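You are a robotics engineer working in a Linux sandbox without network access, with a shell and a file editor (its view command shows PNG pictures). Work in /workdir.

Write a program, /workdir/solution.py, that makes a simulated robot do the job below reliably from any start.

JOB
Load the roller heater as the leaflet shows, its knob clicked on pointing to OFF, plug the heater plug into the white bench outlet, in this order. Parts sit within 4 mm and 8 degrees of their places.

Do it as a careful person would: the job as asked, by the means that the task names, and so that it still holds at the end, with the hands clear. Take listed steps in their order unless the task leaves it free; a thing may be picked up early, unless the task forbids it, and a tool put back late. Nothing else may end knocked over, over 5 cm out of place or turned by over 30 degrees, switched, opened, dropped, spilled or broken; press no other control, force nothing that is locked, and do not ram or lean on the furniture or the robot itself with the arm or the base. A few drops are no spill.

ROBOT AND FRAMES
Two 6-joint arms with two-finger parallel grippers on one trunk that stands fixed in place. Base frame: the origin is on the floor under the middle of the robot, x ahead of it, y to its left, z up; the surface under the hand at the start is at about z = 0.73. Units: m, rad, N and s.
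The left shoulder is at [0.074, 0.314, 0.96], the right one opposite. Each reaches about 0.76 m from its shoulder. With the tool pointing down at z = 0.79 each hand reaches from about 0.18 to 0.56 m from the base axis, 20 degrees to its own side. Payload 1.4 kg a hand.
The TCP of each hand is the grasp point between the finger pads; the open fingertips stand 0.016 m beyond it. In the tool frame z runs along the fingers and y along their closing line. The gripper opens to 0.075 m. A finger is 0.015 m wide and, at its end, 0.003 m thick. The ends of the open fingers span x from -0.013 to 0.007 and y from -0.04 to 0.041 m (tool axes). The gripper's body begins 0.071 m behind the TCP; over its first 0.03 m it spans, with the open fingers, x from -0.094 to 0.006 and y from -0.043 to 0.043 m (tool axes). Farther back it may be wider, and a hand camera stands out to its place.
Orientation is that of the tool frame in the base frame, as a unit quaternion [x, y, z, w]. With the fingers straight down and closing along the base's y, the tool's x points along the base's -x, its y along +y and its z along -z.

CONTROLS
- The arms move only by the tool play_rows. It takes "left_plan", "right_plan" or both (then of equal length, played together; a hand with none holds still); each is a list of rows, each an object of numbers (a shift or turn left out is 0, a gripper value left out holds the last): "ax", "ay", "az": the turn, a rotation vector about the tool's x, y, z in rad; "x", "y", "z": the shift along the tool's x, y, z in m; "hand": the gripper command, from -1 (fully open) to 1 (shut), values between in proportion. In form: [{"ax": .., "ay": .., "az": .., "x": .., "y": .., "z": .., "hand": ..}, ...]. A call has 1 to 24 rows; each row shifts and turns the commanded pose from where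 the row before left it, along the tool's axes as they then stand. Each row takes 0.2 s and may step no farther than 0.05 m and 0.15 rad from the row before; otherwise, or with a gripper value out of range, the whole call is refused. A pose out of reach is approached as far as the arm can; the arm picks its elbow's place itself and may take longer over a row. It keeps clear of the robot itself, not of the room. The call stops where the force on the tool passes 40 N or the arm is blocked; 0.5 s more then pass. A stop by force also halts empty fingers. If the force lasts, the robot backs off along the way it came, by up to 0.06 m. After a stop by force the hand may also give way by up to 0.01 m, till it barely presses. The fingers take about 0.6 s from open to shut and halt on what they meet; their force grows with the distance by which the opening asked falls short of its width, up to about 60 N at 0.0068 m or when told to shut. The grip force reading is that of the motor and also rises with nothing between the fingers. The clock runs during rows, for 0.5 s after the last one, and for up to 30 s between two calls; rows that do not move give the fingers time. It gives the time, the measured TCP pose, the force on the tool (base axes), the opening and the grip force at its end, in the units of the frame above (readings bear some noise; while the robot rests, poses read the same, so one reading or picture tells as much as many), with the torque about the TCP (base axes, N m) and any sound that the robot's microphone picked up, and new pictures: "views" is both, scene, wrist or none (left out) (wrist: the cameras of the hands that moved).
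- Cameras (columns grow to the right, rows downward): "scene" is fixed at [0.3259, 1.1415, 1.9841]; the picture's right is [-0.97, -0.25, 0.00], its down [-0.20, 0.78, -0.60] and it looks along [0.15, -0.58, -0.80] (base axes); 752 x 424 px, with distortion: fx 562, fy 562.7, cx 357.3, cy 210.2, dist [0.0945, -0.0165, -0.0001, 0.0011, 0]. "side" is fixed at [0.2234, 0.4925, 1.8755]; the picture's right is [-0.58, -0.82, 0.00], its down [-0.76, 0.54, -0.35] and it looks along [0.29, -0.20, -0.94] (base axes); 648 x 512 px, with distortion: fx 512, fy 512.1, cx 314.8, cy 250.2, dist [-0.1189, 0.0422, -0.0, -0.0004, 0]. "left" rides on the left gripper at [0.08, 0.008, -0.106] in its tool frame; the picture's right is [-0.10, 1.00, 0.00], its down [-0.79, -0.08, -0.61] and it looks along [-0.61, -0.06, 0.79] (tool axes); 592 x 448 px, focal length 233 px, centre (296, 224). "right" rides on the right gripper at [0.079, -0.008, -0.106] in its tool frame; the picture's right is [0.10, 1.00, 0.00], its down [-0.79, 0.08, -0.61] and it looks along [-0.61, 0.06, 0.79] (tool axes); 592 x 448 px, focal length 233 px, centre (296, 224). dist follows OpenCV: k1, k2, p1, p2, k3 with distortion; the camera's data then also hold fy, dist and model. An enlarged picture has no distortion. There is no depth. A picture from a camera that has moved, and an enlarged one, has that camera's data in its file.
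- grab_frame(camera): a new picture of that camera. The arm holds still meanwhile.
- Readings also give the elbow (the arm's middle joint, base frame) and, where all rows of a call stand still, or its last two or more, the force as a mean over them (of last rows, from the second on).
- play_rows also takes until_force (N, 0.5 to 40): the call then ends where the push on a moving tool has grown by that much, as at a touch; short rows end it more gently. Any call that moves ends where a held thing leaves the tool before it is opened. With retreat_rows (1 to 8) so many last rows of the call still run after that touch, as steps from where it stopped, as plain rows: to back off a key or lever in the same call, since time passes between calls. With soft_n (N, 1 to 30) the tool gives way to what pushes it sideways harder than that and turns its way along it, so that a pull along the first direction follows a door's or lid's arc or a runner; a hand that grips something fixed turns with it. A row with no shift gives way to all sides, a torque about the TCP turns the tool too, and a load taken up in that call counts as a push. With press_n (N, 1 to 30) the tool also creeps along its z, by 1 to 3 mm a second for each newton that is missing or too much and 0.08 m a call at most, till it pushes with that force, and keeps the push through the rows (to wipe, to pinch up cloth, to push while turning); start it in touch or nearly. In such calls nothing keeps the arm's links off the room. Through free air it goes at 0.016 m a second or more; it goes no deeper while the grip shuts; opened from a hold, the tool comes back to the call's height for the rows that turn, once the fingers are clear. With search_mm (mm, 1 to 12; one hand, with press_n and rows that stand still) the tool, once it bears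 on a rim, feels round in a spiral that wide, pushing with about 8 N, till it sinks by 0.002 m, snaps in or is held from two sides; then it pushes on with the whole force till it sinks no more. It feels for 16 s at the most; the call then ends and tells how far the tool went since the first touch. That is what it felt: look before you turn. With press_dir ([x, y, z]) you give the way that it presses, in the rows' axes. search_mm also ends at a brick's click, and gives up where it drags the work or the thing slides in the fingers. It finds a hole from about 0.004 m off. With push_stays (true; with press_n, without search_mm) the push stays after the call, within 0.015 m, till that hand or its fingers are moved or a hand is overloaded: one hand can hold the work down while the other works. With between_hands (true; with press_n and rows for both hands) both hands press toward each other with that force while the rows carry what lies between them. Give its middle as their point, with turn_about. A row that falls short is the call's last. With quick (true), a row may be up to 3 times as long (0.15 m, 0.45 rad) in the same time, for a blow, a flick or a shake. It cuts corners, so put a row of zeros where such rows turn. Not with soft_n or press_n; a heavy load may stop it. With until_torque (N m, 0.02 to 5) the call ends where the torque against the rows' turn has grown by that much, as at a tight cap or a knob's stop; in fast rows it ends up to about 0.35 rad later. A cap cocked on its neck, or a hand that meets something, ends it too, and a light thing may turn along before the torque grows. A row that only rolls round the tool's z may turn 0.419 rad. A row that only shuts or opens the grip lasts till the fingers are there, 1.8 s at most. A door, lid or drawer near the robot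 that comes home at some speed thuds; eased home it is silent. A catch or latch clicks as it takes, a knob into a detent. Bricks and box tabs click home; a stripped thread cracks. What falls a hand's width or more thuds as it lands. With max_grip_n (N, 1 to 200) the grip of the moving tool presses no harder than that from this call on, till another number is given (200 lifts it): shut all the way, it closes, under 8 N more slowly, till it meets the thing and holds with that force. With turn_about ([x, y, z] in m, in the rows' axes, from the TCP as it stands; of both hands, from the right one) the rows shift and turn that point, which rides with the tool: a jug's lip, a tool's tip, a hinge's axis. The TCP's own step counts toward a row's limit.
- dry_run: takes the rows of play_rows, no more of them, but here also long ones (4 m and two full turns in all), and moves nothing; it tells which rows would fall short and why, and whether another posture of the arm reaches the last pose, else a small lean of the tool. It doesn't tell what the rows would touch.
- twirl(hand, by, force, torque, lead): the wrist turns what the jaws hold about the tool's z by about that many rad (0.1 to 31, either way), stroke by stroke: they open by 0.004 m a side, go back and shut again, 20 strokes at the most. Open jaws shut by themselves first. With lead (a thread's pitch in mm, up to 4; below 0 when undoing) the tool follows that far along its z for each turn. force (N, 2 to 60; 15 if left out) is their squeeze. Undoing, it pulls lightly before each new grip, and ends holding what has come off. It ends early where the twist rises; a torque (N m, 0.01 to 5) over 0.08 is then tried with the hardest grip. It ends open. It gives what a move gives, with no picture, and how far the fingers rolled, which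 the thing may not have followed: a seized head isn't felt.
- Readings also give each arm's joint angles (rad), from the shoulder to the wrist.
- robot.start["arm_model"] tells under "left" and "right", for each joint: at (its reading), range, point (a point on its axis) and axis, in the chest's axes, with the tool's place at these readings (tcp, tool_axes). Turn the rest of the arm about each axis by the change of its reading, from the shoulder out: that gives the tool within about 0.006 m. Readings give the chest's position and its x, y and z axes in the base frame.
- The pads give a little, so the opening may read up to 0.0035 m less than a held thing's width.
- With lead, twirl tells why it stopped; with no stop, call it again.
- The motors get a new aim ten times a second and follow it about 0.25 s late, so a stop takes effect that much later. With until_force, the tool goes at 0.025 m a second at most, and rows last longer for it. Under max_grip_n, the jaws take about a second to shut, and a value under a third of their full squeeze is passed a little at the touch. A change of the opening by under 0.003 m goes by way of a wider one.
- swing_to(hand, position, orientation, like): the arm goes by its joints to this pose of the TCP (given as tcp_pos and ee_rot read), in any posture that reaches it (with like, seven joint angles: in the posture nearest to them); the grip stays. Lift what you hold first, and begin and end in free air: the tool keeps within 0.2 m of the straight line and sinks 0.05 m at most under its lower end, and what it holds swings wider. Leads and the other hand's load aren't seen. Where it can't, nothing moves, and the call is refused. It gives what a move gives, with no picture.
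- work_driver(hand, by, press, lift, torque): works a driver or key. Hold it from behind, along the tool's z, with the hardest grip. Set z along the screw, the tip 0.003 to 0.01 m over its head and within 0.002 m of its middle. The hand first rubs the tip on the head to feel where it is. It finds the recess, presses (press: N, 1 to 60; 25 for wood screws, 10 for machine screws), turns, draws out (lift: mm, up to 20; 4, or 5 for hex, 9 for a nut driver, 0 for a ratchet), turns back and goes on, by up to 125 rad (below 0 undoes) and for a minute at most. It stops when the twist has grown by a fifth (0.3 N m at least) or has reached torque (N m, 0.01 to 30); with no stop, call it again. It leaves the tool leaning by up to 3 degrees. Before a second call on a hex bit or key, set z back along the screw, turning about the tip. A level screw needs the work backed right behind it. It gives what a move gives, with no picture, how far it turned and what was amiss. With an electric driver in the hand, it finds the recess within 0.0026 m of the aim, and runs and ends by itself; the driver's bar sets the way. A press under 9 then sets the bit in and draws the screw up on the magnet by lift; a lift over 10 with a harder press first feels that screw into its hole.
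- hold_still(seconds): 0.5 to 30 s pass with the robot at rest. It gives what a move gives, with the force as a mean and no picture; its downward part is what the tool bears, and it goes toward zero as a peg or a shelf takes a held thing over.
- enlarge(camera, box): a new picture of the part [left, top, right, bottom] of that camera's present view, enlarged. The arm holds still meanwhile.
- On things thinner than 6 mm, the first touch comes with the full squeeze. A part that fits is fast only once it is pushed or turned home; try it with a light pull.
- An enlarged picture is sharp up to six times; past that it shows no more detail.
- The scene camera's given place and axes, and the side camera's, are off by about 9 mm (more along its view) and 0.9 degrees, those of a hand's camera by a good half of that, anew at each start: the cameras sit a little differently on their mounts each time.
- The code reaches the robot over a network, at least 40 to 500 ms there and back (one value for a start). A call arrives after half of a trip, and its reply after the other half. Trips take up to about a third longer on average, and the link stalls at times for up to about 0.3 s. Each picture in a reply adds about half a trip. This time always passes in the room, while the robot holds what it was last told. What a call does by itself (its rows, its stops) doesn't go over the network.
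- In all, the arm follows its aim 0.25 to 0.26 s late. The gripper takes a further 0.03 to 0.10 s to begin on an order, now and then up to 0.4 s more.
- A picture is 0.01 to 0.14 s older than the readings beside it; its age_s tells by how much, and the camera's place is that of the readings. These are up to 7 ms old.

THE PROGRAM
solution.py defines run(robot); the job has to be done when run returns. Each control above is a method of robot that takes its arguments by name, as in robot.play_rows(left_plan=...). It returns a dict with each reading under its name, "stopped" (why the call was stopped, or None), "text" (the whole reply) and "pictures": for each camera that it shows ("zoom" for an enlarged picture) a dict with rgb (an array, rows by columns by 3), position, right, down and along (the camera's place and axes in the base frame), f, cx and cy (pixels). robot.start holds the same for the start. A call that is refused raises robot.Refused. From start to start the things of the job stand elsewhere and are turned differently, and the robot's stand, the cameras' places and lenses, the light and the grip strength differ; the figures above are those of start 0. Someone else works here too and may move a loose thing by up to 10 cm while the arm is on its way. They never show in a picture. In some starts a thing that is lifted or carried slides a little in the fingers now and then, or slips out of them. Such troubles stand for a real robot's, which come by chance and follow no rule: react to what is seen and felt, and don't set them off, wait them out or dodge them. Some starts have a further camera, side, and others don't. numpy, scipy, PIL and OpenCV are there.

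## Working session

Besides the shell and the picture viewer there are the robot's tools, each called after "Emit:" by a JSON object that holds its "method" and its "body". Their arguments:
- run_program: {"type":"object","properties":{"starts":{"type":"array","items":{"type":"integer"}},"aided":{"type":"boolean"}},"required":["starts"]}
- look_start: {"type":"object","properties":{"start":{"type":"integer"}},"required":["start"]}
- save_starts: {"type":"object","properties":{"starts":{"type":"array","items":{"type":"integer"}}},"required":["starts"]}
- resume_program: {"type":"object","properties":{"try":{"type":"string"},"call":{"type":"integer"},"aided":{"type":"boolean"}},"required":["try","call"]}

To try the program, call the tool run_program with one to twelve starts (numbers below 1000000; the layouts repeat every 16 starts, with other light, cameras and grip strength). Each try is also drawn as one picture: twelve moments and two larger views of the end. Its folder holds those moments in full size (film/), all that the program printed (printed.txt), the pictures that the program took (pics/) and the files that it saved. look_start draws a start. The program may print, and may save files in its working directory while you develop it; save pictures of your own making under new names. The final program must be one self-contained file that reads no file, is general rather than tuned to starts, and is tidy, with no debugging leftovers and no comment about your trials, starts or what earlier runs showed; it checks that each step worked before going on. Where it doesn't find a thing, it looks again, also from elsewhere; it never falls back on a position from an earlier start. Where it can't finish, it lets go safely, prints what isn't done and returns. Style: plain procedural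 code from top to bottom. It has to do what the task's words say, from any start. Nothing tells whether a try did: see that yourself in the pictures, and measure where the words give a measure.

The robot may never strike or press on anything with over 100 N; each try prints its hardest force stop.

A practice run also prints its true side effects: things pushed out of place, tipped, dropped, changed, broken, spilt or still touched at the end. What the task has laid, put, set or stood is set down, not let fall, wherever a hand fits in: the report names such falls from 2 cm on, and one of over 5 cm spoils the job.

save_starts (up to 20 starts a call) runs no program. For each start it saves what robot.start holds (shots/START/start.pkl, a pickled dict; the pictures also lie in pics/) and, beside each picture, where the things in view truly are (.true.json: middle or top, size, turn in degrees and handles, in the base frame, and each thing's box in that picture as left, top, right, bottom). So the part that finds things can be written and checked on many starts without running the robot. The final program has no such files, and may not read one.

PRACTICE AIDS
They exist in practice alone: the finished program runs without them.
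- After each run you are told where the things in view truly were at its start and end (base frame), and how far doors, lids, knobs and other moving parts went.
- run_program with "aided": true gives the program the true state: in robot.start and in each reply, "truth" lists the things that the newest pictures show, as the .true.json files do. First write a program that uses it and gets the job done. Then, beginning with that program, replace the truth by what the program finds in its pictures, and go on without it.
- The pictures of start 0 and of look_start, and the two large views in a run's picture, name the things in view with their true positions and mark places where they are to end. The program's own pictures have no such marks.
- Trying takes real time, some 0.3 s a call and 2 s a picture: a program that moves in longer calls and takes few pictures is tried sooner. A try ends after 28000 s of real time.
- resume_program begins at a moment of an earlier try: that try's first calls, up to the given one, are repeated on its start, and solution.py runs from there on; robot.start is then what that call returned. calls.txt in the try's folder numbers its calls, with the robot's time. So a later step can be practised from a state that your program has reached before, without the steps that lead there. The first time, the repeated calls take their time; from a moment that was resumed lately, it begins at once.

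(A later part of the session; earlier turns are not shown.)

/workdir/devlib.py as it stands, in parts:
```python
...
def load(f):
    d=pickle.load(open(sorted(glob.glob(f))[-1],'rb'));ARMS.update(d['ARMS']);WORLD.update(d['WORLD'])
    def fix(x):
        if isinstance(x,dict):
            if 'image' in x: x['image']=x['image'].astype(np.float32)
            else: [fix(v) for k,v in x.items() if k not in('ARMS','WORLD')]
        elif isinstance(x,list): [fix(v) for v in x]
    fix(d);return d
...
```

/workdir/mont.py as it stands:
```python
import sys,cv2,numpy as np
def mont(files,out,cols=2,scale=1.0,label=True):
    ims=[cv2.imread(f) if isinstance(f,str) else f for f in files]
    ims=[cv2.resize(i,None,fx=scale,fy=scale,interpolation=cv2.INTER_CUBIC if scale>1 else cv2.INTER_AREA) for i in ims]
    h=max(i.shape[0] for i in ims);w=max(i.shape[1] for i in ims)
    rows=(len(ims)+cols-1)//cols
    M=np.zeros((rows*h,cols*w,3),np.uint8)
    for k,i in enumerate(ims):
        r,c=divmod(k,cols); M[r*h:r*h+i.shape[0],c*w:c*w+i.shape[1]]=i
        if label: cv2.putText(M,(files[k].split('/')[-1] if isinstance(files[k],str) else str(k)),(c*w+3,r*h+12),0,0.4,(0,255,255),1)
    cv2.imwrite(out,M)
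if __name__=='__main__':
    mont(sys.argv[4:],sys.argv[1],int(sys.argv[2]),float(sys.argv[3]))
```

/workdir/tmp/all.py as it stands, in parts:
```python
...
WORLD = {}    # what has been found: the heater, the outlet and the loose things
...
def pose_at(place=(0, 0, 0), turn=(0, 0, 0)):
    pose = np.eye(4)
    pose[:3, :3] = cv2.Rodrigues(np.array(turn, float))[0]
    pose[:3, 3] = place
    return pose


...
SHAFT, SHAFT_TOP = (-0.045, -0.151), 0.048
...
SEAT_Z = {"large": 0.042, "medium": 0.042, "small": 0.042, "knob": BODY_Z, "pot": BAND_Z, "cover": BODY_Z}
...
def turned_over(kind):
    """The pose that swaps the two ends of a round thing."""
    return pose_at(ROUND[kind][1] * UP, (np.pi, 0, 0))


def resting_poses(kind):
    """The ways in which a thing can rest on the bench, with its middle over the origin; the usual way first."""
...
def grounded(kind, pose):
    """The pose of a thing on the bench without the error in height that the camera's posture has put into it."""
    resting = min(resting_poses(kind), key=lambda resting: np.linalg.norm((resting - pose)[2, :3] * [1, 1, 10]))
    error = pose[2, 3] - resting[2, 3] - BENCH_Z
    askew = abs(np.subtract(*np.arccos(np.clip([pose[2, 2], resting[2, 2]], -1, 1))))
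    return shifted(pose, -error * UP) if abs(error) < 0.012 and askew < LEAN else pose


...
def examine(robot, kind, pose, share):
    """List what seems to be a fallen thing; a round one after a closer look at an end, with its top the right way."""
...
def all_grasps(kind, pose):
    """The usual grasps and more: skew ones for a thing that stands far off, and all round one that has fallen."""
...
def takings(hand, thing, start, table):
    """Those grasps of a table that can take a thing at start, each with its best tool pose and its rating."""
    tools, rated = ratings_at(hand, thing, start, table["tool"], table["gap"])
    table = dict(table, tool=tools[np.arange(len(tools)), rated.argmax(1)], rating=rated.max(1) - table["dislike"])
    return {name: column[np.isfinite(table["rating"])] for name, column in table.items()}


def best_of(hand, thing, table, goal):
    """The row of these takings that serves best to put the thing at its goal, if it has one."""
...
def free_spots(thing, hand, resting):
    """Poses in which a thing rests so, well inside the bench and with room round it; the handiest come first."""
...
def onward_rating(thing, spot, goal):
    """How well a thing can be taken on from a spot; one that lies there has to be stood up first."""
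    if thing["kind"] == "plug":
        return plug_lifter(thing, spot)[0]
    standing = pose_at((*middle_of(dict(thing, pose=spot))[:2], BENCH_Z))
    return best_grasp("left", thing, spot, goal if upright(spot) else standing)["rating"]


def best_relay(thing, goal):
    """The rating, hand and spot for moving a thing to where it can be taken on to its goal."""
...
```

Emit:
{"method": "run_program", "body": {"starts": [530,531,532,533,534,535,536,537]}}

```text
start 530: the program ran to its end; ended at 1651 s after 825 calls; force stops 0; side effects: none; picture: runs/050_start530/film.png
truly, at the start (base frame, m): large heated roller middle [0.442, -0.094, 0.761], turned -117.0 degrees; large heated roller middle [0.344, 0.052, 0.761], turned -35.0 degrees; large heated roller middle [0.403, 0.113, 0.761], turned 99.0 degrees; large heated roller middle [0.461, -0.193, 0.761], turned -52.0 degrees; medium heated roller middle [0.359, -0.028, 0.761], turned 80.0 degrees; medium heated roller middle [0.507, -0.013, 0.761], turned 134.0 degrees; medium heated roller middle [0.632, -0.248, 0.761], turned 97.0 degrees; medium heated roller middle [0.395, 0.379, 0.761], turned -28.0 degrees; small heated roller middle [0.413, -0.28, 0.761], turned -171.0 degrees; small heated roller middle [0.34, -0.106, 0.761], turned 141.0 degrees; small heated roller middle [0.354, -0.178, 0.761], turned 53.0 degrees; small heated roller middle [0.431, 0.199, 0.761], turned 62.0 degrees; small heated roller middle [0.305, -0.133, 0.761], turned -156.0 degrees; roller pin pot middle [0.483, 0.654, 0.752], turned -117.0 degrees; clear roller cover middle [0.632, 0.551, 0.779], turned -104.0 degrees; heat knob middle [0.471, 0.447, 0.739], turned 125.0 degrees
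truly, at the end (base frame, m): large heated roller middle [0.648, 0.266, 0.803], turned -88.0 degrees; large heated roller middle [0.638, 0.211, 0.803], turned -16.0 degrees; large heated roller middle [0.628, 0.157, 0.803], turned 119.0 degrees; large heated roller middle [0.658, 0.32, 0.803], turned -147.0 degrees; medium heated roller middle [0.586, 0.221, 0.803], turned 110.0 degrees; medium heated roller middle [0.595, 0.275, 0.803], turned 164.0 degrees; medium heated roller middle [0.605, 0.329, 0.803], turned -2.0 degrees; medium heated roller middle [0.575, 0.167, 0.803], turned -48.0 degrees; small heated roller middle [0.56, 0.341, 0.803], turned -151.0 degrees; small heated roller middle [0.537, 0.214, 0.803], turned -120.0 degrees; small heated roller middle [0.552, 0.299, 0.803], turned 91.0 degrees; small heated roller middle [0.529, 0.172, 0.803], turned 71.0 degrees; small heated roller middle [0.544, 0.256, 0.803], turned -121.0 degrees; roller pin pot middle [0.613, 0.09, 0.774], turned -152.0 degrees; clear roller cover middle [0.594, 0.247, 0.815], turned -100.0 degrees; heat knob middle [0.524, 0.107, 0.775], turned -97.0 degrees
The heater is loaded and plugged in.

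start 531: the program ran to its end; ended at 1310 s after 704 calls; force stops 0; side effects: none; picture: runs/050_start531/film.png
truly, at the start (base frame, m): large heated roller middle [0.35, 0.126, 0.761], turned -117.0 degrees; large heated roller middle [0.405, 0.067, 0.761], turned 56.0 degrees; large heated roller middle [0.37, 0.195, 0.761], turned 131.0 degrees; large heated roller middle [0.287, -0.008, 0.761], turned 176.0 degrees; medium heated roller middle [0.395, -0.063, 0.761], turned 141.0 degrees; medium heated roller middle [0.379, 0.439, 0.761], turned 35.0 degrees; medium heated roller middle [0.324, -0.092, 0.761], turned -119.0 degrees; medium heated roller middle [0.469, 0.021, 0.761], turned -147.0 degrees; small heated roller middle [0.476, -0.219, 0.761], turned 164.0 degrees; small heated roller middle [0.335, 0.039, 0.761], turned 67.0 degrees; small heated roller middle [0.344, 0.261, 0.761], turned 77.0 degrees; small heated roller middle [0.264, 0.054, 0.761], turned -21.0 degrees; small heated roller middle [0.428, -0.007, 0.761], turned -108.0 degrees; roller pin pot middle [0.423, 0.714, 0.752], turned -158.0 degrees; clear roller cover middle [0.576, 0.754, 0.779], turned 135.0 degrees; heat knob middle [0.523, 0.553, 0.739], turned -62.0 degrees
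truly, at the end (base frame, m): large heated roller middle [0.603, 0.317, 0.803], turned -39.0 degrees; large heated roller middle [0.613, 0.371, 0.803], turned 121.0 degrees; large heated roller middle [0.593, 0.263, 0.803], turned 157.0 degrees; large heated roller middle [0.623, 0.425, 0.803], turned -104.0 degrees; medium heated roller middle [0.56, 0.381, 0.803], turned 170.0 degrees; medium heated roller middle [0.54, 0.273, 0.803], turned 14.0 degrees; medium heated roller middle [0.57, 0.435, 0.803], turned 125.0 degrees; medium heated roller middle [0.55, 0.327, 0.803], turned -158.0 degrees; small heated roller middle [0.524, 0.447, 0.803], turned 53.0 degrees; small heated roller middle [0.501, 0.32, 0.803], turned 95.0 degrees; small heated roller middle [0.494, 0.278, 0.803], turned 107.0 degrees; small heated roller middle [0.509, 0.362, 0.803], turned 33.0 degrees; small heated roller middle [0.517, 0.404, 0.803], turned -80.0 degrees; roller pin pot middle [0.578, 0.196, 0.774], turned -159.0 degrees; clear roller cover middle [0.559, 0.353, 0.815], turned 80.0 degrees; heat knob middle [0.488, 0.213, 0.775], turned -100.0 degrees
The heater is loaded and plugged in.

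start 532: the program ran to its end; ended at 1189 s after 611 calls; force stops 0; side effects: none; picture: runs/050_start532/film.png
truly, at the start (base frame, m): large heated roller middle [0.375, 0.026, 0.761], turned -83.0 degrees; large heated roller middle [0.445, -0.233, 0.761], turned -51.0 degrees; large heated roller middle [0.312, -0.118, 0.761], turned -77.0 degrees; large heated roller middle [0.462, -0.085, 0.761], turned 112.0 degrees; medium heated roller middle [0.437, 0.097, 0.761], turned 95.0 degrees; medium heated roller middle [0.513, 0.07, 0.761], turned -110.0 degrees; medium heated roller middle [0.764, 0.182, 0.761], turned 42.0 degrees; medium heated roller middle [0.455, 0.228, 0.761], turned 167.0 degrees; small heated roller middle [0.444, 0.339, 0.761], turned -112.0 degrees; small heated roller middle [0.367, 0.136, 0.761], turned -93.0 degrees; small heated roller middle [0.496, -0.033, 0.761], turned 26.0 degrees; small heated roller middle [0.61, -0.225, 0.761], turned 69.0 degrees; small heated roller middle [0.485, -0.173, 0.761], turned 76.0 degrees; roller pin pot middle [0.455, 0.437, 0.752], turned -82.0 degrees; clear roller cover middle [0.647, 0.623, 0.779], turned -100.0 degrees; heat knob middle [0.434, 0.583, 0.739], turned 161.0 degrees
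truly, at the end (base frame, m): large heated roller middle [0.628, 0.227, 0.803], turned -51.0 degrees; large heated roller middle [0.658, 0.39, 0.803], turned 169.0 degrees; large heated roller middle [0.648, 0.336, 0.803], turned -38.0 degrees; large heated roller middle [0.638, 0.282, 0.803], turned 121.0 degrees; medium heated roller middle [0.596, 0.346, 0.803], turned 104.0 degrees; medium heated roller middle [0.605, 0.4, 0.803], turned -60.0 degrees; medium heated roller middle [0.576, 0.237, 0.803], turned -12.0 degrees; medium heated roller middle [0.585, 0.292, 0.803], turned 165.0 degrees; small heated roller middle [0.529, 0.242, 0.803], turned -121.0 degrees; small heated roller middle [0.537, 0.285, 0.803], turned -75.0 degrees; small heated roller middle [0.544, 0.327, 0.803], turned 55.0 degrees; small heated roller middle [0.56, 0.412, 0.803], turned 124.0 degrees; small heated roller middle [0.552, 0.369, 0.803], turned 114.0 degrees; roller pin pot middle [0.455, 0.437, 0.752], turned -82.0 degrees; clear roller cover middle [0.647, 0.623, 0.779], turned -100.0 degrees; heat knob middle [0.435, 0.367, 0.739], turned -99.0 degrees
Not in place: knob, pot, cover, plug

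start 533: the program ran to its end; ended at 1421 s after 694 calls; force stops 0; side effects: none; picture: runs/050_start533/film.png
truly, at the start (base frame, m): large heated roller middle [0.381, 0.25, 0.761], turned -34.0 degrees; large heated roller middle [0.412, -0.173, 0.761], turned -62.0 degrees; large heated roller middle [0.719, 0.15, 0.761], turned -103.0 degrees; large heated roller middle [0.362, -0.049, 0.761], turned -24.0 degrees; medium heated roller middle [0.494, 0.031, 0.761], turned -172.0 degrees; medium heated roller middle [0.44, 0.309, 0.761], turned -7.0 degrees; medium heated roller middle [0.289, 0.129, 0.761], turned -162.0 degrees; medium heated roller middle [0.4, 0.028, 0.761], turned -22.0 degrees; small heated roller middle [0.394, 0.352, 0.761], turned 170.0 degrees; small heated roller middle [0.47, -0.259, 0.761], turned 161.0 degrees; small heated roller middle [0.357, 0.19, 0.761], turned 43.0 degrees; small heated roller middle [0.321, -0.172, 0.761], turned -38.0 degrees; small heated roller middle [0.564, -0.257, 0.761], turned -40.0 degrees; roller pin pot middle [0.498, 0.527, 0.752], turned 145.0 degrees; clear roller cover middle [0.607, 0.651, 0.779], turned 132.0 degrees; heat knob middle [0.454, 0.449, 0.739], turned -20.0 degrees
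truly, at the end (base frame, m): large heated roller middle [0.593, 0.192, 0.803], turned -21.0 degrees; large heated roller middle [0.613, 0.301, 0.803], turned 31.0 degrees; large heated roller middle [0.623, 0.354, 0.803], turned -146.0 degrees; large heated roller middle [0.603, 0.247, 0.803], turned 19.0 degrees; medium heated roller middle [0.57, 0.364, 0.803], turned 25.0 degrees; medium heated roller middle [0.54, 0.202, 0.803], turned -12.0 degrees; medium heated roller middle [0.55, 0.257, 0.803], turned -110.0 degrees; medium heated roller middle [0.56, 0.31, 0.803], turned 11.0 degrees; small heated roller middle [0.493, 0.207, 0.803], turned 168.0 degrees; small heated roller middle [0.517, 0.334, 0.803], turned -155.0 degrees; small heated roller middle [0.501, 0.249, 0.803], turned 46.0 degrees; small heated roller middle [0.509, 0.292, 0.803], turned 5.0 degrees; small heated roller middle [0.524, 0.376, 0.803], turned -87.0 degrees; roller pin pot middle [0.578, 0.126, 0.774], turned 126.0 degrees; clear roller cover middle [0.56, 0.281, 0.815], turned 79.0 degrees; heat knob middle [0.488, 0.142, 0.775], turned -101.0 degrees
The heater is loaded and plugged in.

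start 534: the program ran to its end; ended at 1677 s after 796 calls; force stops 0; side effects: none; picture: runs/050_start534/film.png
truly, at the start (base frame, m): large heated roller middle [0.401, -0.078, 0.761], turned -87.0 degrees; large heated roller middle [0.379, -0.211, 0.761], turned -6.0 degrees; large heated roller middle [0.436, 0.313, 0.761], turned 99.0 degrees; large heated roller middle [0.427, -0.288, 0.761], turned -38.0 degrees; medium heated roller middle [0.522, -0.032, 0.761], turned -27.0 degrees; medium heated roller middle [0.396, 0.187, 0.761], turned 124.0 degrees; medium heated roller middle [0.46, -0.137, 0.761], turned 66.0 degrees; medium heated roller middle [0.322, -0.138, 0.761], turned -36.0 degrees; small heated roller middle [0.523, -0.114, 0.761], turned -20.0 degrees; small heated roller middle [0.695, 0.02, 0.761], turned -124.0 degrees; small heated roller middle [0.484, -0.208, 0.761], turned 125.0 degrees; small heated roller middle [0.445, 0.039, 0.761], turned -169.0 degrees; small heated roller middle [0.573, -0.285, 0.761], turned 35.0 degrees; roller pin pot middle [0.512, 0.431, 0.752], turned 147.0 degrees; clear roller cover middle [0.646, 0.557, 0.779], turned -98.0 degrees; heat knob middle [0.461, 0.384, 0.739], turned -126.0 degrees
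truly, at the end (base frame, m): large heated roller middle [0.638, 0.211, 0.803], turned -57.0 degrees; large heated roller middle [0.648, 0.265, 0.803], turned 37.0 degrees; large heated roller middle [0.628, 0.157, 0.803], turned 94.0 degrees; large heated roller middle [0.659, 0.319, 0.803], turned 12.0 degrees; medium heated roller middle [0.586, 0.221, 0.803], turned -8.0 degrees; medium heated roller middle [0.576, 0.167, 0.803], turned 134.0 degrees; medium heated roller middle [0.596, 0.275, 0.803], turned 105.0 degrees; medium heated roller middle [0.604, 0.329, 0.803], turned -145.0 degrees; small heated roller middle [0.536, 0.214, 0.803], turned 18.0 degrees; small heated roller middle [0.552, 0.298, 0.803], turned -140.0 degrees; small heated roller middle [0.544, 0.256, 0.803], turned 155.0 degrees; small heated roller middle [0.528, 0.172, 0.803], turned 144.0 degrees; small heated roller middle [0.56, 0.341, 0.803], turned 61.0 degrees; roller pin pot middle [0.613, 0.091, 0.774], turned 173.0 degrees; clear roller cover middle [0.595, 0.247, 0.815], turned -100.0 degrees; heat knob middle [0.524, 0.107, 0.775], turned -100.0 degrees
The large roller slipped out of the right hand.
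The heater is loaded and plugged in.

start 535: the program ran to its end; ended at 1329 s after 698 calls; force stops 0; side effects: none; picture: runs/050_start535/film.png
truly, at the start (base frame, m): large heated roller middle [0.378, 0.239, 0.761], turned 96.0 degrees; large heated roller middle [0.397, 0.166, 0.761], turned 124.0 degrees; large heated roller middle [0.518, 0.016, 0.761], turned 27.0 degrees; large heated roller middle [0.502, -0.215, 0.761], turned 153.0 degrees; medium heated roller middle [0.378, 0.073, 0.761], turned -1.0 degrees; medium heated roller middle [0.432, 0.043, 0.761], turned -63.0 degrees; medium heated roller middle [0.419, -0.099, 0.761], turned 129.0 degrees; medium heated roller middle [0.441, 0.42, 0.761], turned -33.0 degrees; small heated roller middle [0.423, -0.186, 0.761], turned 52.0 degrees; small heated roller middle [0.484, -0.087, 0.761], turned 170.0 degrees; small heated roller middle [0.465, -0.008, 0.761], turned -65.0 degrees; small heated roller middle [0.424, -0.033, 0.761], turned 118.0 degrees; small heated roller middle [0.384, -0.262, 0.761], turned -89.0 degrees; roller pin pot middle [0.574, 0.446, 0.752], turned -94.0 degrees; clear roller cover middle [0.651, 0.64, 0.779], turned -83.0 degrees; heat knob middle [0.484, 0.378, 0.739], turned -112.0 degrees
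truly, at the end (base frame, m): large heated roller middle [0.628, 0.157, 0.803], turned 94.0 degrees; large heated roller middle [0.638, 0.211, 0.803], turned 124.0 degrees; large heated roller middle [0.648, 0.266, 0.803], turned 6.0 degrees; large heated roller middle [0.658, 0.319, 0.803], turned 178.0 degrees; medium heated roller middle [0.585, 0.221, 0.803], turned 28.0 degrees; medium heated roller middle [0.595, 0.275, 0.803], turned -34.0 degrees; medium heated roller middle [0.605, 0.329, 0.803], turned -12.0 degrees; medium heated roller middle [0.575, 0.167, 0.803], turned -65.0 degrees; small heated roller middle [0.552, 0.299, 0.803], turned 90.0 degrees; small heated roller middle [0.544, 0.256, 0.803], turned -171.0 degrees; small heated roller middle [0.529, 0.172, 0.803], turned -77.0 degrees; small heated roller middle [0.536, 0.214, 0.803], turned 136.0 degrees; small heated roller middle [0.559, 0.341, 0.803], turned 151.0 degrees; roller pin pot middle [0.613, 0.09, 0.774], turned -87.0 degrees; clear roller cover middle [0.595, 0.246, 0.815], turned -100.0 degrees; heat knob middle [0.524, 0.107, 0.775], turned -100.0 degrees
The heater is loaded and plugged in.

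start 536: the program ran to its end; ended at 1052 s after 577 calls; force stops 0; side effects: none; picture: runs/050_start536/film.png
truly, at the start (base frame, m): large heated roller middle [0.459, 0.346, 0.761], turned 177.0 degrees; large heated roller middle [0.402, 0.06, 0.761], turned 6.0 degrees; large heated roller middle [0.687, 0.092, 0.761], turned 43.0 degrees; large heated roller middle [0.511, 0.048, 0.761], turned -140.0 degrees; medium heated roller middle [0.685, -0.169, 0.761], turned 67.0 degrees; medium heated roller middle [0.39, -0.086, 0.761], turned 54.0 degrees; medium heated roller middle [0.361, -0.156, 0.761], turned -59.0 degrees; medium heated roller middle [0.505, 0.417, 0.761], turned -25.0 degrees; small heated roller middle [0.481, -0.036, 0.761], turned -66.0 degrees; small heated roller middle [0.423, 0.127, 0.761], turned -8.0 degrees; small heated roller middle [0.388, 0.258, 0.761], turned 16.0 degrees; small heated roller middle [0.44, -0.198, 0.761], turned -159.0 degrees; small heated roller middle [0.436, 0.229, 0.761], turned -37.0 degrees; roller pin pot middle [0.457, 0.454, 0.752], turned 116.0 degrees; clear roller cover middle [0.568, 0.66, 0.779], turned -92.0 degrees; heat knob middle [0.385, 0.362, 0.739], turned 123.0 degrees
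truly, at the end (base frame, m): large heated roller middle [0.629, 0.228, 0.803], turned 152.0 degrees; large heated roller middle [0.638, 0.282, 0.803], turned 15.0 degrees; large heated roller middle [0.659, 0.39, 0.803], turned 106.0 degrees; large heated roller middle [0.648, 0.336, 0.803], turned -131.0 degrees; medium heated roller middle [0.605, 0.4, 0.803], turned 133.0 degrees; medium heated roller middle [0.585, 0.292, 0.803], turned 95.0 degrees; medium heated roller middle [0.595, 0.346, 0.803], turned -10.0 degrees; medium heated roller middle [0.575, 0.237, 0.803], turned -26.0 degrees; small heated roller middle [0.552, 0.369, 0.803], turned -38.0 degrees; small heated roller middle [0.544, 0.327, 0.803], turned 12.0 degrees; small heated roller middle [0.528, 0.243, 0.803], turned 16.0 degrees; small heated roller middle [0.559, 0.412, 0.803], turned -67.0 degrees; small heated roller middle [0.537, 0.285, 0.803], turned -39.0 degrees; roller pin pot middle [0.458, 0.454, 0.752], turned 116.0 degrees; clear roller cover middle [0.568, 0.66, 0.779], turned -92.0 degrees; heat knob middle [0.434, 0.365, 0.739], turned -57.0 degrees
Not in place: knob, pot, cover, plug

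start 537: the program ran to its end; ended at 1603 s after 756 calls; force stops 0; side effects: none; picture: runs/050_start537/film.png
truly, at the start (base frame, m): large heated roller middle [0.385, -0.202, 0.761], turned -176.0 degrees; large heated roller middle [0.407, 0.258, 0.761], turned 107.0 degrees; large heated roller middle [0.39, 0.137, 0.761], turned 101.0 degrees; large heated roller middle [0.552, -0.24, 0.761], turned 48.0 degrees; medium heated roller middle [0.488, -0.107, 0.761], turned -125.0 degrees; medium heated roller middle [0.458, 0.091, 0.761], turned -80.0 degrees; medium heated roller middle [0.367, 0.201, 0.761], turned -149.0 degrees; medium heated roller middle [0.301, 0.158, 0.761], turned -40.0 degrees; small heated roller middle [0.311, 0.003, 0.761], turned -125.0 degrees; small heated roller middle [0.32, -0.118, 0.761], turned 42.0 degrees; small heated roller middle [0.337, 0.065, 0.761], turned -20.0 degrees; small heated roller middle [0.433, 0.034, 0.761], turned 56.0 degrees; small heated roller middle [0.429, -0.149, 0.761], turned -97.0 degrees; roller pin pot middle [0.375, 0.378, 0.752], turned 123.0 degrees; clear roller cover middle [0.597, 0.629, 0.779], turned 48.0 degrees; heat knob middle [0.426, 0.464, 0.739], turned 140.0 degrees
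truly, at the end (base frame, m): large heated roller middle [0.613, 0.301, 0.803], turned -86.0 degrees; large heated roller middle [0.593, 0.193, 0.803], turned 86.0 degrees; large heated roller middle [0.603, 0.247, 0.803], turned 172.0 degrees; large heated roller middle [0.623, 0.355, 0.803], turned -175.0 degrees; medium heated roller middle [0.57, 0.364, 0.803], turned -87.0 degrees; medium heated roller middle [0.56, 0.311, 0.803], turned -20.0 degrees; medium heated roller middle [0.54, 0.202, 0.803], turned -140.0 degrees; medium heated roller middle [0.55, 0.257, 0.803], turned 9.0 degrees; small heated roller middle [0.509, 0.292, 0.803], turned -95.0 degrees; small heated roller middle [0.517, 0.334, 0.803], turned 92.0 degrees; small heated roller middle [0.494, 0.207, 0.803], turned 9.0 degrees; small heated roller middle [0.501, 0.249, 0.803], turned 86.0 degrees; small heated roller middle [0.524, 0.376, 0.803], turned -65.0 degrees; roller pin pot middle [0.578, 0.126, 0.774], turned 172.0 degrees; clear roller cover middle [0.56, 0.282, 0.815], turned -100.0 degrees; heat knob middle [0.488, 0.142, 0.775], turned -100.0 degrees
The heater is loaded and plugged in.
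```

```bash
cd /workdir && for s in 532 536; do echo == $s; awk '/TUMBLE knob/{f=1} f' runs/050_start$s/log.txt | grep -v "settle\|renew\|search \[" | cut -c1-170 | grep -v "suspect knob 0 None" | head -48; done; grep -h "TUMBLED knob" runs/050_*/log.txt | cut -c1-120
```

```text
== 532
1082.6 #570 c61 text: TUMBLE knob 2 -0.801 left
1082.6 #570 c61 approach left knob [440.6  579.53 730.  ] -2.5643 50.0264
1089.7 #573 c61 hover 1.0 [-0.13 -0.26 -0.12]
1097.4 #577 c61 grip 28.8 30.0 [-0.04  0.1  -1.51 -2.37 -0.57  2.03]
1097.4 #577 c61 tool_for -0.9478
1108.0 #581 c61 load 0.9512 [ -2.78  -0.18  -0.71  -0.83 -39.67   0.71] 28.8
1108.0 #581 c61 tool_for -1.5999
1113.3 #584 c61 set down [ 1.08  1.05  1.79  1.52 -0.33  1.37] [-1.4 -0.9  3.9]
1116.3 #586 c61 text: TUMBLED knob True [0.41 0.23 0.74] [ 0.2   0.98 -0.  ]
1116.3 #586 c62 text: TUMBLE knob 3 -0.3274 left
1116.3 #586 c62 approach left knob [413.21 234.87 744.91] -2.2433 40.0
1127.9 #590 c63 hover 0.9773 [ 0.1  -1.06 -0.58]
1137.3 #595 c63 grip 28.3 30.0 [ 1.71 -0.4   0.16  4.51 -0.75 -0.05]
1137.3 #595 c63 tool_for -0.3123
1149.5 #599 c63 load 0.8333 [-0.48 -0.99  1.21 -2.18 49.62  2.83] 28.3
1149.5 #599 c63 tool_for -1.0902
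1155.1 #602 c63 set down [  1.    -0.86  -0.75  -0.43 -11.43  -4.41] [-0.3  0.2  2.9]
1158.8 #604 c63 text: TUMBLED knob True [0.44 0.36 0.75] [ 0. -0. -1.]
1163.6 #607 c64 suspect knob 1.0 (array([0.44, 0.36, 0.75]), array([ 0., -0., -1.]))
1169.6 #610 c65 examine knob left 0.9773 [0.44 0.36 0.73] [-0. -0.  1.] False
1169.6 #610 c65 load_part knob -inf
1169.6 #610 c66 relay -inf None None
1169.6 #610 c66 approach left knob [437.96 361.01 748.  ] -inf 180.0
1169.6 #610 c66 load_part knob -inf
1169.6 #610 c67 relay -inf None None
1169.6 #610 c67 approach left knob [437.96 361.01 748.  ] -inf 180.0
1169.6 #610 c67 load_part knob -inf
1169.6 #610 c67 relay -inf None None
1169.6 #610 c68 approach left knob [437.96 361.01 748.  ] -inf 180.0
1169.6 #610 c68 load_part knob -inf
1169.6 #610 c68 relay -inf None None
1169.6 #610 c68 approach left knob [437.96 361.01 748.  ] -inf 180.0
1169.6 #610 c69 load_part knob -inf
1169.6 #610 c69 relay -inf None None
1169.6 #610 c69 approach left knob [437.96 361.01 748.  ] -inf 180.0
1169.6 #610 c69 load_part knob -inf
1169.6 #610 c70 relay -inf None None
1169.6 #610 c70 approach left knob [437.96 361.01 748.  ] -inf 180.0
1169.6 #610 c70 load_part knob -inf
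1169.6 #610 c71 relay -inf None None
1169.6 #610 c71 approach left knob [437.96 361.01 748.  ] -inf 180.0
1169.6 #610 c71 load_part knob -inf
1169.6 #610 c72 relay -inf None None
1169.6 #610 c72 approach left knob [437.96 361.01 748.  ] -inf 180.0
1169.6 #610 c72 load_part knob -inf
1169.6 #610 c73 relay -inf None None
1169.6 #610 c73 approach left knob [437.96 361.01 748.  ] -inf 180.0
1169.6 #610 c73 load_part knob -inf
== 536
 950.3 #536 c59 text: TUMBLE knob 2 -1.6521 left
 950.3 #536 c59 approach left knob [378.94 359.62 730.  ] -2.8118 49.9969
 955.8 #539 c59 hover 1.0 [ 0.89  1.49 -0.17]
 963.5 #543 c59 grip 28.8 30.0 [ 0.45  0.6  -1.14 -0.03 -7.37 -0.66]
 963.5 #543 c59 tool_for -0.8364
 977.8 #548 c59 load 1.0 [ -1.05  -0.28  -1.32  -7.98 -25.1    9.1 ] 28.8
 977.8 #548 c59 tool_for -1.4226
 982.7 #551 c59 set down [-1.09 -0.9   1.24 -6.27 -2.15 -1.45] [-0.7  0.8  3.2]
 985.5 #553 c59 text: TUMBLED knob True [0.4  0.2  0.75] [-0.19 -0.98  0.  ]
 985.5 #553 c60 text: TUMBLE knob 3 -1.4243 left
 985.5 #553 c60 approach left knob [397.61 196.89 745.81] -2.2242 40.0001
 996.8 #557 c60 hover 0.7619 [0.57 3.12 0.06]
1003.9 #561 c60 grip 28.4 30.0 [ 1.61 -0.89 -1.43 -0.24 -9.54 -2.28]
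1003.9 #561 c60 tool_for -0.3304
1014.5 #565 c61 load 0.9565 [ 0.14 -0.31  0.63 -3.67 20.47  4.53] 28.3
1014.5 #565 c61 tool_for -0.4104
1019.3 #568 c61 set down [  0.08  -1.09  -1.07  -0.17 -17.95   2.53] [-1.2 -0.7  3.6]
1022.4 #570 c61 text: TUMBLED knob True [0.43 0.36 0.75] [-0. -0. -1.]
1027.0 #573 c61 suspect knob 1.0 (array([0.43, 0.36, 0.75]), array([ 0., -0., -1.]))
1031.6 #576 c63 examine knob left 0.8864 [0.43 0.36 0.73] [-0. -0.  1.] False
1031.6 #576 c63 load_part knob -inf
1031.6 #576 c64 relay -inf None None
1031.6 #576 c64 approach left knob [428.11 362.99 748.  ] -inf 180.0
1031.6 #576 c64 load_part knob -inf
1031.6 #576 c65 relay -inf None None
1031.6 #576 c65 approach left knob [428.11 362.99 748.  ] -inf 180.0
1031.6 #576 c65 load_part knob -inf
1031.6 #576 c66 relay -inf None None
1031.6 #576 c66 approach left knob [428.11 362.99 748.  ] -inf 180.0
1031.6 #576 c66 load_part knob -inf
1031.6 #576 c67 relay -inf None None
1031.6 #576 c67 approach left knob [428.11 362.99 748.  ] -inf 180.0
1031.6 #576 c67 load_part knob -inf
1031.6 #576 c68 relay -inf None None
1031.6 #576 c68 approach left knob [428.11 362.99 748.  ] -inf 180.0
1031.6 #576 c68 load_part knob -inf
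1031.6 #576 c69 relay -inf None None
1031.6 #576 c69 approach left knob [428.11 362.99 748.  ] -inf 180.0
1031.6 #576 c69 load_part knob -inf
1031.6 #576 c69 relay -inf None None
1031.6 #576 c70 approach left knob [428.11 362.99 748.  ] -inf 180.0
1031.6 #576 c70 load_part knob -inf
1031.6 #576 c70 relay -inf None None
1031.6 #576 c71 approach left knob [428.11 362.99 748.  ] -inf 180.0
1031.6 #576 c71 load_part knob -inf
1031.6 #576 c71 relay -inf None None
1031.6 #576 c71 approach left knob [428.11 362.99 748.  ] -inf 180.0
1031.6 #576 c72 load_part knob -inf
1230.8 #635 c63 text: TUMBLED knob True [0.42 0.23 0.74] [ 0.18  0.98 -0.  ]
1116.3 #586 c61 text: TUMBLED knob True [0.41 0.23 0.74] [ 0.2   0.98 -0.  ]
1158.8 #604 c63 text: TUMBLED knob True [0.44 0.36 0.75] [ 0. -0. -1.]
 985.5 #553 c59 text: TUMBLED knob True [0.4  0.2  0.75] [-0.19 -0.98  0.  ]
1022.4 #570 c61 text: TUMBLED knob True [0.43 0.36 0.75] [-0. -0. -1.]
1130.9 #551 c52 text: TUMBLED knob True [0.45 0.46 0.74] [-0.57  0.82  0.  ]
```

```bash
cd /workdir && cat src/55_plan.py; grep -n "^ROUND\|^FINGER" -A2 src/25*; cat devlib.py
```

```text
# ---------------------------------------------------------------- choosing grasps
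# A table of grasps gives for each: the tool's pose in the thing's frame as it closes ("tool") and once the pads
# have turned the thing square to them ("hold"), the width gripped, the fingers' gap before that, and a dislike.

LEAVING_SLACK = 0.006    # how much wider than a thing the fingers open to let it go


def symmetries_of(kind):
    """Turns about its own axis that leave a thing as good as before."""
    count = 36 if kind in ROWS or kind == "pot" else 2 if kind == "cover" else 1
    return tool_pose((0, 0, 0), np.arange(count) * 2 * np.pi / count, np.pi)


def grasp_table(contact, heading, pitch, roll, beyond, width, dislike, slack=0.014):
    """Grasps that meet the thing at a point of contact, which lies by beyond past the TCP."""
    heading, pitch, roll = (angle * DEGREE for angle in np.broadcast_arrays(heading, pitch, roll))
    skew = np.abs(roll) < 1
    tool = tool_pose(contact, heading, pitch, roll)
    hold = tool_pose(contact, heading, np.where(skew, np.arctan2(np.sin(pitch) * np.cos(roll), np.cos(pitch)), pitch),
                     roll * ~skew)
    back = -np.reshape(beyond, (-1, 1))
    return {"tool": shifted(tool, back * tool[:, :3, 2]), "hold": shifted(hold, back * hold[:, :3, 2]),
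            "width": width + 0 * pitch, "gap": np.minimum(width + slack + 0 * pitch, OPEN_GAP), "dislike": dislike}


def over_floor(floor, pitch, beyond):
    """The height of the point of contact at which the fingertips end at this floor."""
    return floor + (FINGERTIP[2] - beyond) * np.cos(pitch * DEGREE) + FINGERTIP[0] * np.sin(pitch * DEGREE)


def usual_grasps(kind):
    if kind == "cover":
        way, pitch, beyond = combinations((0, 1, 2), np.arange(12, 77, 4), (0.008, 0.011))
        contact = np.c_[0 * way, -0.02 * (way > 1), over_floor(2 * COVER[2] + 0.0035, pitch, beyond)]
        return grasp_table(contact, 90 * (way > 0), pitch, 0, beyond, np.where(way > 0, 2 * HANDLE[0], 2 * HANDLE[1]),
                           ((pitch - 36) / 16) ** 2 + 100 * beyond + way / 4)
    if kind == "plug":
        heading, lean, beyond, slack = combinations((0, 90, 180, 270), np.arange(25, 56, 5), (0.008, 0.012), (0.014, 0.008))
        return grasp_table((0, 0, 0.008), heading, 90 + lean, 0, beyond, np.where(heading % 180, 2 * PLUG[0], 2 * PLUG[1]),
                           np.abs(lean - 45) / 20 + 100 * (beyond - 0.008) + 150 * (0.014 - slack), slack)
    radius, height = ROUND[kind]
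    if kind == "knob":
        heading, pitch = combinations(np.arange(0, 360, 10), np.arange(0, 56, 5))
        return grasp_table(np.outer(over_floor(0.0045, pitch, 0.009), UP), heading, pitch, 0, 0.009, 2 * radius,
                           np.abs(pitch - 20) / 30)
    pitch, beyond, down = combinations(np.arange(10, 71, 4), (0, 0.005, 0.01), (0.012, 0.006))
    return grasp_table(np.outer(height - down, UP), 0, pitch, 0, beyond, 2 * radius,
                       np.abs(pitch - 34) / 40 + 150 * beyond + 150 * (0.012 - down))


def skew_grasps(radius, height):
    """Grasps with the camera rolled aside. The upper pad meets the roller's rim, which stays there as the roller turns."""
    heading, pitch, roll, beyond, rim = combinations((0, 3, 7), np.arange(53, 78, 3), np.r_[-45:-19:5, 20:46:5],
                                                     (0.004, 0.008), (0.008, 0.005))
    down = (rim + radius * np.sin(np.abs(roll) * DEGREE)) / np.cos(roll * DEGREE)
    table = grasp_table(np.outer(height - down, UP), heading, pitch, roll, beyond, 2 * radius,
                        np.abs(roll) / 12 + 200 * (beyond - 0.004) + 200 * (0.008 - rim), 0.014 + 0.00045 * np.abs(roll))
    return dict(table, hold=shifted(table["hold"], np.outer(down - rim, UP)))


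def all_grasps(kind, pose):
    """The usual grasps and more: skew ones for a thing that stands far off, and all round one that has fallen."""
    tables = [usual_grasps(kind)]
    if kind == "plug":
        heading, pitch, roll = combinations((0, 90, 180, 270), np.arange(45, 136, 15), (0, 180))
        width = np.where(heading % 180, 2 * PLUG[0], 2 * PLUG[1])
        tables.append(grasp_table((0, 0, PLUG[2]), heading, pitch, roll, 0.01, width, 1 + 0 * pitch))
    elif kind in ROWS and upright(pose):
        tables.append(skew_grasps(*ROUND[kind]))
    elif kind in ROUND and not upright(pose):
        radius, height = ROUND[kind]
        headings = np.arange(0, 360, 10) if kind == "knob" else [0]
        heading, pitch, roll, beyond, slack = combinations(headings, np.r_[36:64:4, 70:141:10], (0, 180), (0.006, 0.011),
                                                           (0.014, 0.006))
        contact = np.outer(height * (0.5 + 0.2 * (pitch < 65) - 0.3 * (pitch > 115)), UP)
        tables.append(grasp_table(contact, heading, pitch, roll, beyond, 2 * radius, 100 * beyond + 400 * (0.014 - slack), slack))
        heading, roll, beyond = combinations(headings, (-90, 90), (0.006, 0.011))
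        tables.append(grasp_table((0, 0, height / 2), heading, 90, roll, beyond, height, 1 + 100 * beyond))
    return {name: np.concatenate([table[name] for table in tables]) for name in tables[0]}


def rating(hand, tools, gap, blocks, lift=0.008, least=0.0015):
    """How good tool poses are for coming down to them from lift above: zero at best, minus infinity at worst."""
    result = np.full(tools.shape[:-2], -np.inf)
    tools = tools.reshape(-1, 4, 4)
    joints = true_joints(hand, shifted(tools, lift * UP))
    index = np.flatnonzero(((joints > JOINT_LOW - 0.1) & (joints < JOINT_HIGH + 0.1)).all(1) & (tools[:, 2, 2] < -0.15))
    room = np.minimum(joint_room(hand, tools[index]), joint_room(hand, shifted(tools[index], lift * UP)))
    index, room = index[room > 0], room[room > 0]
    if len(index):
        local = hand_points(hand, gap)
        points, tips = carried(tools[index], local), local[:, 2] > -0.015
        away = distances(points, blocks)
        touching = away.min(1) < least
        away[:, tips] = distances(points[:, tips] + 0.01 * UP, blocks)
        cost = (3 * np.log1p(np.exp(-away / 0.003).sum(1)) + 2 * np.exp(-room / 0.1)
                + 2 * np.exp(-(STRAIGHT_ELBOW - joints[index, 2]) ** 2 / 0.15) + 0.3 * (joints[index, 4:] ** 2).sum(1))
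        result.flat[index] = np.where(touching, -np.inf, -cost)
    return result


def lift_for(kind, pose):
    """From how high above a pose a thing has to come straight down to it."""
    return ENTRY[kind] + 0.016 if upright(pose) and pose[2, 3] > BENCH_Z + 0.015 else 0.008


def ratings_at(hand, thing, pose, grasps, gaps):
    """These grasps of a thing at a pose, in each of its symmetric turns, with their ratings."""
    kind = thing["kind"]
    tools = pose @ symmetries_of(kind)[None] @ grasps[:, None]
    level_cover = kind == "cover" and bool(pose[2, 2] > 0.995)
    blocks = obstacles(but=thing) + [block(pose, *COVER[:2], 0, pose[2, 3] + 2 * COVER[2])] * level_cover
    rated = np.full(tools.shape[:2], -np.inf)
    for gap in np.unique(gaps):
        rated[gaps == gap] = rating(hand, tools[gaps == gap], min(gap, OPEN_GAP), blocks, lift_for(kind, pose))
    return tools, rated


def takings(hand, thing, start, table):
    """Those grasps of a table that can take a thing at start, each with its best tool pose and its rating."""
    tools, rated = ratings_at(hand, thing, start, table["tool"], table["gap"])
    table = dict(table, tool=tools[np.arange(len(tools)), rated.argmax(1)], rating=rated.max(1) - table["dislike"])
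    return {name: column[np.isfinite(table["rating"])] for name, column in table.items()}


def best_of(hand, thing, table, goal):
    """The row of these takings that serves best to put the thing at its goal, if it has one."""
    total = table["rating"]
    if not len(total):
        return {"rating": -np.inf}
    if goal is not None:
        total = total + ratings_at(hand, thing, goal, table["hold"], table["width"] + LEAVING_SLACK)[1].max(1)
    return dict({name: column[total.argmax()] for name, column in table.items()}, rating=total.max())


def best_grasp(hand, thing, start, goal=None):
    """The grasp that serves best to take a thing from start to goal. The plug has no goal when it is to be passed on."""
    kind = thing["kind"]
    best = best_of(hand, thing, takings(hand, thing, start, usual_grasps(kind)), goal)
    if best["rating"] > -3 or kind == "plug" and goal is None:
        return best
    return max(best, best_of(hand, thing, takings(hand, thing, start, all_grasps(kind, start)), goal),
               key=lambda grasp: grasp["rating"])


4:FINGER = [(0.016, -0.005, 0.003), (-0.003, -0.018, 0.005), (-0.058, -0.07, 0.026)]
5:FINGERTIP = (0.005, 0.0016, 0.016)
6-
7-# The heater's frame: on the bench under the middle of the dark plate, x to the back row, y away from the knob.
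--
40:ROUND = {"large": (0.0187, 0.062), "medium": (0.0148, 0.062), "small": (0.0118, 0.062),
41-         "pot": (0.02, 0.044), "knob": (0.015, 0.018)}
42-POINTER, POINTER_WIDE, POINTER_Z = (0.0018, 0.0141), 0.00174, 0.01845
--
80:ROUND_PIN, BLADES = (0.0079, 0.0), [(-0.004, -0.00635), (-0.004, 0.00635)]
81-PLUG = (0.0138, 0.0128, 0.01485)    # half sizes of the body
82-PIN_LENGTH, BLADE_LENGTH = 0.021, 0.0162
import glob,pickle,json,sys,time
def _load():
    s=''.join(open(f).read() for f in sorted(glob.glob('/workdir/src/*.py')))
    open('/workdir/tmp/all.py','w').write(s)
    return compile(s,'/workdir/tmp/all.py','exec')
exec(_load())
from mont import mont
np.set_printoptions(precision=3,suppress=True,linewidth=200)
TR=pickle.load(open('/workdir/truth.pkl','rb'))
VERB=True;TH=1
def note(*a):
    if VERB: print(*[round(x,4) if isinstance(x,float) else x for x in a])
def dump(*a,**k): pass
def loadlog(d): return pickle.load(open(d+'/log.pkl','rb'))
def start_of(s): return pickle.load(open(f'/workdir/shots/{s%16}/start.pkl','rb'))
def read_of(r,h): return pose_at(r[h+"_tcp_pos"],Rotation.from_quat(r[h+"_ee_rot"]).as_rotvec())
def bgr(view,scale=1): return cv2.resize(np.clip(view['image'][...,::-1],0,255).astype(np.uint8),None,fx=scale,fy=scale,interpolation=cv2.INTER_CUBIC)
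def draw(view,model,pose,scale=2,img=None,col=(0,255,0),posts=()):
    im=bgr(view,scale) if img is None else img
    E,u,n=edges_in(view,model,pose,posts)
    for a,b in zip(u,n[:,::-1]*[-1,1]):
        a=(a+.5)*scale-.5
        cv2.line(im,tuple(((a-b*1.5)*16).astype(int)),tuple(((a+b*1.5)*16).astype(int)),col,TH,cv2.LINE_AA,4)
    return im
def load(f):
    d=pickle.load(open(sorted(glob.glob(f))[-1],'rb'));ARMS.update(d['ARMS']);WORLD.update(d['WORLD'])
    def fix(x):
        if isinstance(x,dict):
            if 'image' in x: x['image']=x['image'].astype(np.float32)
            else: [fix(v) for k,v in x.items() if k not in('ARMS','WORLD')]
        elif isinstance(x,list): [fix(v) for v in x]
    fix(d);return d
def truth(s,name): return [t for t in TR[s%16] if name in t['name']]
def sub(f,a,b):
    f='/workdir/src/'+f if '/' not in f else f
    s=open(f).read();assert s.count(a)==1,(f,a,s.count(a));open(f,'w').write(s.replace(a,b))
def shape_fit(groups,make,H,names,reaches=(8,6,4,3,2,2),sig=.003,faint=2.):
    """groups: dicts view,pose,spread ; make(H)->model whose row count doesn't depend on small changes of H"""
    H=dict(H)
    for g in groups: g.setdefault('start',g['pose'])
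    for reach in reaches:
        M=make(H);Ms=[make({**H,k:H[k]+1e-6}) for k in names];As=np.eye(len(names))/sig**2;bs=np.zeros(len(names))
        for g in groups:
            v=g['view'];pose,g['share'],A=fit_edges([v],M,g['pose'],g['spread'],(reach,),g.get('posts',()),faint=faint);g['pose']=pose
            if g['share']<.15: continue
            eye=carried(inverse(pose),v['pose'][:3,3]);E=M(eye);rows,u,n=edges_in(v,M,pose,g.get('posts',()))
            keys={tuple(r):i for i,r in enumerate(E)};idx=[keys[tuple(r)] for r in rows]
            off,st=nearest_edges(v,u,n,rows[:,9],reach);X=carried(pose,rows[:,:3])
            G=np.stack([((project(v,X+1e-5*e)-u)*n).sum(1)/1e-5 for e in np.eye(3)],1)
            Js=[]
            for m in Ms:
                E2=m(eye);Js.append((G*((E2[idx,:3]-rows[:,:3])@pose[:3,:3].T)).sum(1)/1e-6 if len(E2)==len(E) else np.zeros(len(rows)))
            Js=np.stack(Js,1);Js[np.abs(Js)>5e4]=0;J=np.hstack([G,np.cross(X-pose[:3,3],G),Js]);s=max(.5,reach/3)
            w=np.clip((st-faint)/(3*faint),0,1)/(1+(off/s)**2)**2/(2*s)**2
            A=J.T@(J*w[:,None]);b=J.T@(w*off);P=np.diag(1/np.array(g['spread'])**2);A[:6,:6]+=P;b[:6]-=P@change_to(pose,g['start'])
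            K=np.linalg.solve(A[:6,:6],A[:6,6:]);As+=A[6:,6:]-A[6:,:6]@K;bs+=b[6:]-K.T@b[:6]
        for k,x in zip(names,np.linalg.solve(As,bs)): H[k]+=x
    print(np.round([g['share'] for g in groups],2),{k:round(float(H[k])*1e3,2) for k in names})
    return H
def closeups(name):
    for s in (2,9,12,15):
        d=load(f'runs/009_start{s}/d*close.pkl')
        for v in d['close'][name]:
            if v: yield s,v
def crop(im,v,c,r,scale):
    u=project(v,c)*scale;h=int(r*v['f']/np.linalg.norm(c-v['pose'][:3,3])*scale);im=np.pad(im,((h,h),(h,h),(0,0)));x,y=np.clip(u.astype(int),0,np.array(im.shape[1::-1])-2*h)
    return cv2.resize(im[y:y+2*h,x:x+2*h],(300,300),interpolation=cv2.INTER_AREA)[::-1,::-1]
def layout(s):
    begin(start_of(s));WORLD.update(pickle.load(open('/workdir/tmp/lay.pkl','rb'))[s])
```

```bash
cd /workdir && cat > t91.py <<'E'
exec(open('devlib.py').read())
d=load('runs/050_start532/d*examine.pkl')
thing=dict(kind='knob',pose=grounded('knob',d['pose'])@turned_over('knob'),state='loose',quality=0,missed=0);WORLD['things'].append(thing)
goal=WORLD['heater']@pose_at((*SHAFT,SEAT_Z['knob']))
print(thing['pose'],[r[:3] for r in resting_poses('knob')])
t=takings('left',thing,thing['pose'],all_grasps('knob',thing['pose']));print(len(t['rating']),t['rating'].max())
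for k,r in enumerate(resting_poses('knob')):
    sp=free_spots(thing,'left',r)[:12]
    print(k,[round(best_of('left',thing,t,s)['rating'],1) for s in sp],[round(onward_rating(thing,s,goal),1) for s in sp])
t0=time.time();print(best_relay(thing,goal),time.time()-t0)
E
python t91.py; grep -n "def resting_poses" -A22 src/*.py | cut -d- -f3-
```

```text
[[ 1.    -0.     0.     0.438]
 [-0.    -1.     0.002  0.361]
 [ 0.    -0.002 -1.     0.748]
 [ 0.     0.     0.     1.   ]] [array([[1., 0., 0., 0.],
       [0., 1., 0., 0.],
       [0., 0., 1., 0.]]), array([[ 0.988,  0.   ,  0.156,  0.   ],
       [ 0.   ,  1.   ,  0.   ,  0.   ],
       [-0.156,  0.   ,  0.988,  0.002]]), array([[ 0.   ,  0.   , -1.   ,  0.009],
       [ 0.   ,  1.   ,  0.   ,  0.   ],
       [ 1.   ,  0.   ,  0.   ,  0.015]]), array([[ 1.   ,  0.   ,  0.   ,  0.   ],
       [ 0.   , -1.   , -0.   ,  0.   ],
       [ 0.   ,  0.   , -1.   ,  0.018]])]
src/25_shapes.py:121:def resting_poses(kind):
    """The ways in which a thing can rest on the bench, with its middle over the origin; the usual way first."""
    on_its_side = pose_at(turn=(0, -np.pi / 2, 0))
    if kind == "plug":
        return [shifted(on_its_side @ pose_at((0, 0, -PLUG[2]), k * np.pi / 2 * UP), PLUG[k % 2] * UP) for k in range(4)]
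    if kind == "cover":
        return [pose_at()]
    radius, height = ROUND[kind]
    leaning = pose_at(radius * np.sin(LEAN) * UP, (0, LEAN, 0))
    return [pose_at(), leaning, shifted(on_its_side, (height / 2, 0, radius)), turned_over(kind)]


def model_of(kind):
    return {"outlet": outlet_edges, "plug": plug_edges}.get(kind, lambda eye: round_edges(kind, eye))

Traceback (most recent call last):
  File "/workdir/t91.py", line 6, in <module>
    t=takings('left',thing,thing['pose'],all_grasps('knob',thing['pose']));print(len(t['rating']),t['rating'].max())
                                                                                                  ~~~~~~~~~~~~~~~^^
ValueError: zero-size array to reduction operation maximum which has no identity
```

```bash
cd /workdir && sed -i "s/^goal=WORLD/WORLD['unexplored']=[];goal=WORLD/; /^print(thing/d" t91.py && python t91.py
```

```text
164 -0.8564176220918387
0 [np.float64(-inf), np.float64(-inf), np.float64(-inf), np.float64(-inf), np.float64(-inf), np.float64(-inf), np.float64(-inf), np.float64(-inf), np.float64(-inf), np.float64(-inf), np.float64(-inf), np.float64(-inf)] [np.float64(-0.5), np.float64(-0.6), np.float64(-0.7), np.float64(-1.2), np.float64(-1.9), np.float64(-1.6), np.float64(-1.0), np.float64(-0.6), np.float64(-0.5), np.float64(-0.6), np.float64(-0.8), np.float64(-1.3)]
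1 [np.float64(-inf), np.float64(-inf), np.float64(-inf), np.float64(-inf), np.float64(-inf), np.float64(-inf), np.float64(-inf), np.float64(-inf), np.float64(-inf), np.float64(-inf), np.float64(-inf), np.float64(-inf)] [np.float64(-0.6), np.float64(-1.0), np.float64(-1.5), np.float64(-1.9), np.float64(-1.1), np.float64(-0.6), np.float64(-0.5), np.float64(-0.4), np.float64(-0.5), np.float64(-0.9), np.float64(-1.4), np.float64(-2.1)]
2 [np.float64(-inf), np.float64(-inf), np.float64(-inf), np.float64(-inf), np.float64(-inf), np.float64(-inf), np.float64(-inf), np.float64(-inf), np.float64(-inf), np.float64(-inf), np.float64(-inf), np.float64(-inf)] [-inf, -inf, np.float64(-inf), -inf, -inf, -inf, -inf, np.float64(-inf), -inf, -inf, -inf, np.float64(-inf)]
3 [np.float64(-1.1), np.float64(-1.3), np.float64(-1.7), np.float64(-2.9), np.float64(-4.5), np.float64(-2.5), np.float64(-1.7), np.float64(-1.3), np.float64(-1.2), np.float64(-1.3), np.float64(-1.9), np.float64(-3.0)] [-inf, -inf, -inf, -inf, -inf, -inf, -inf, -inf, -inf, -inf, -inf, -inf]
(-inf, None, None) 0.6864175796508789
```

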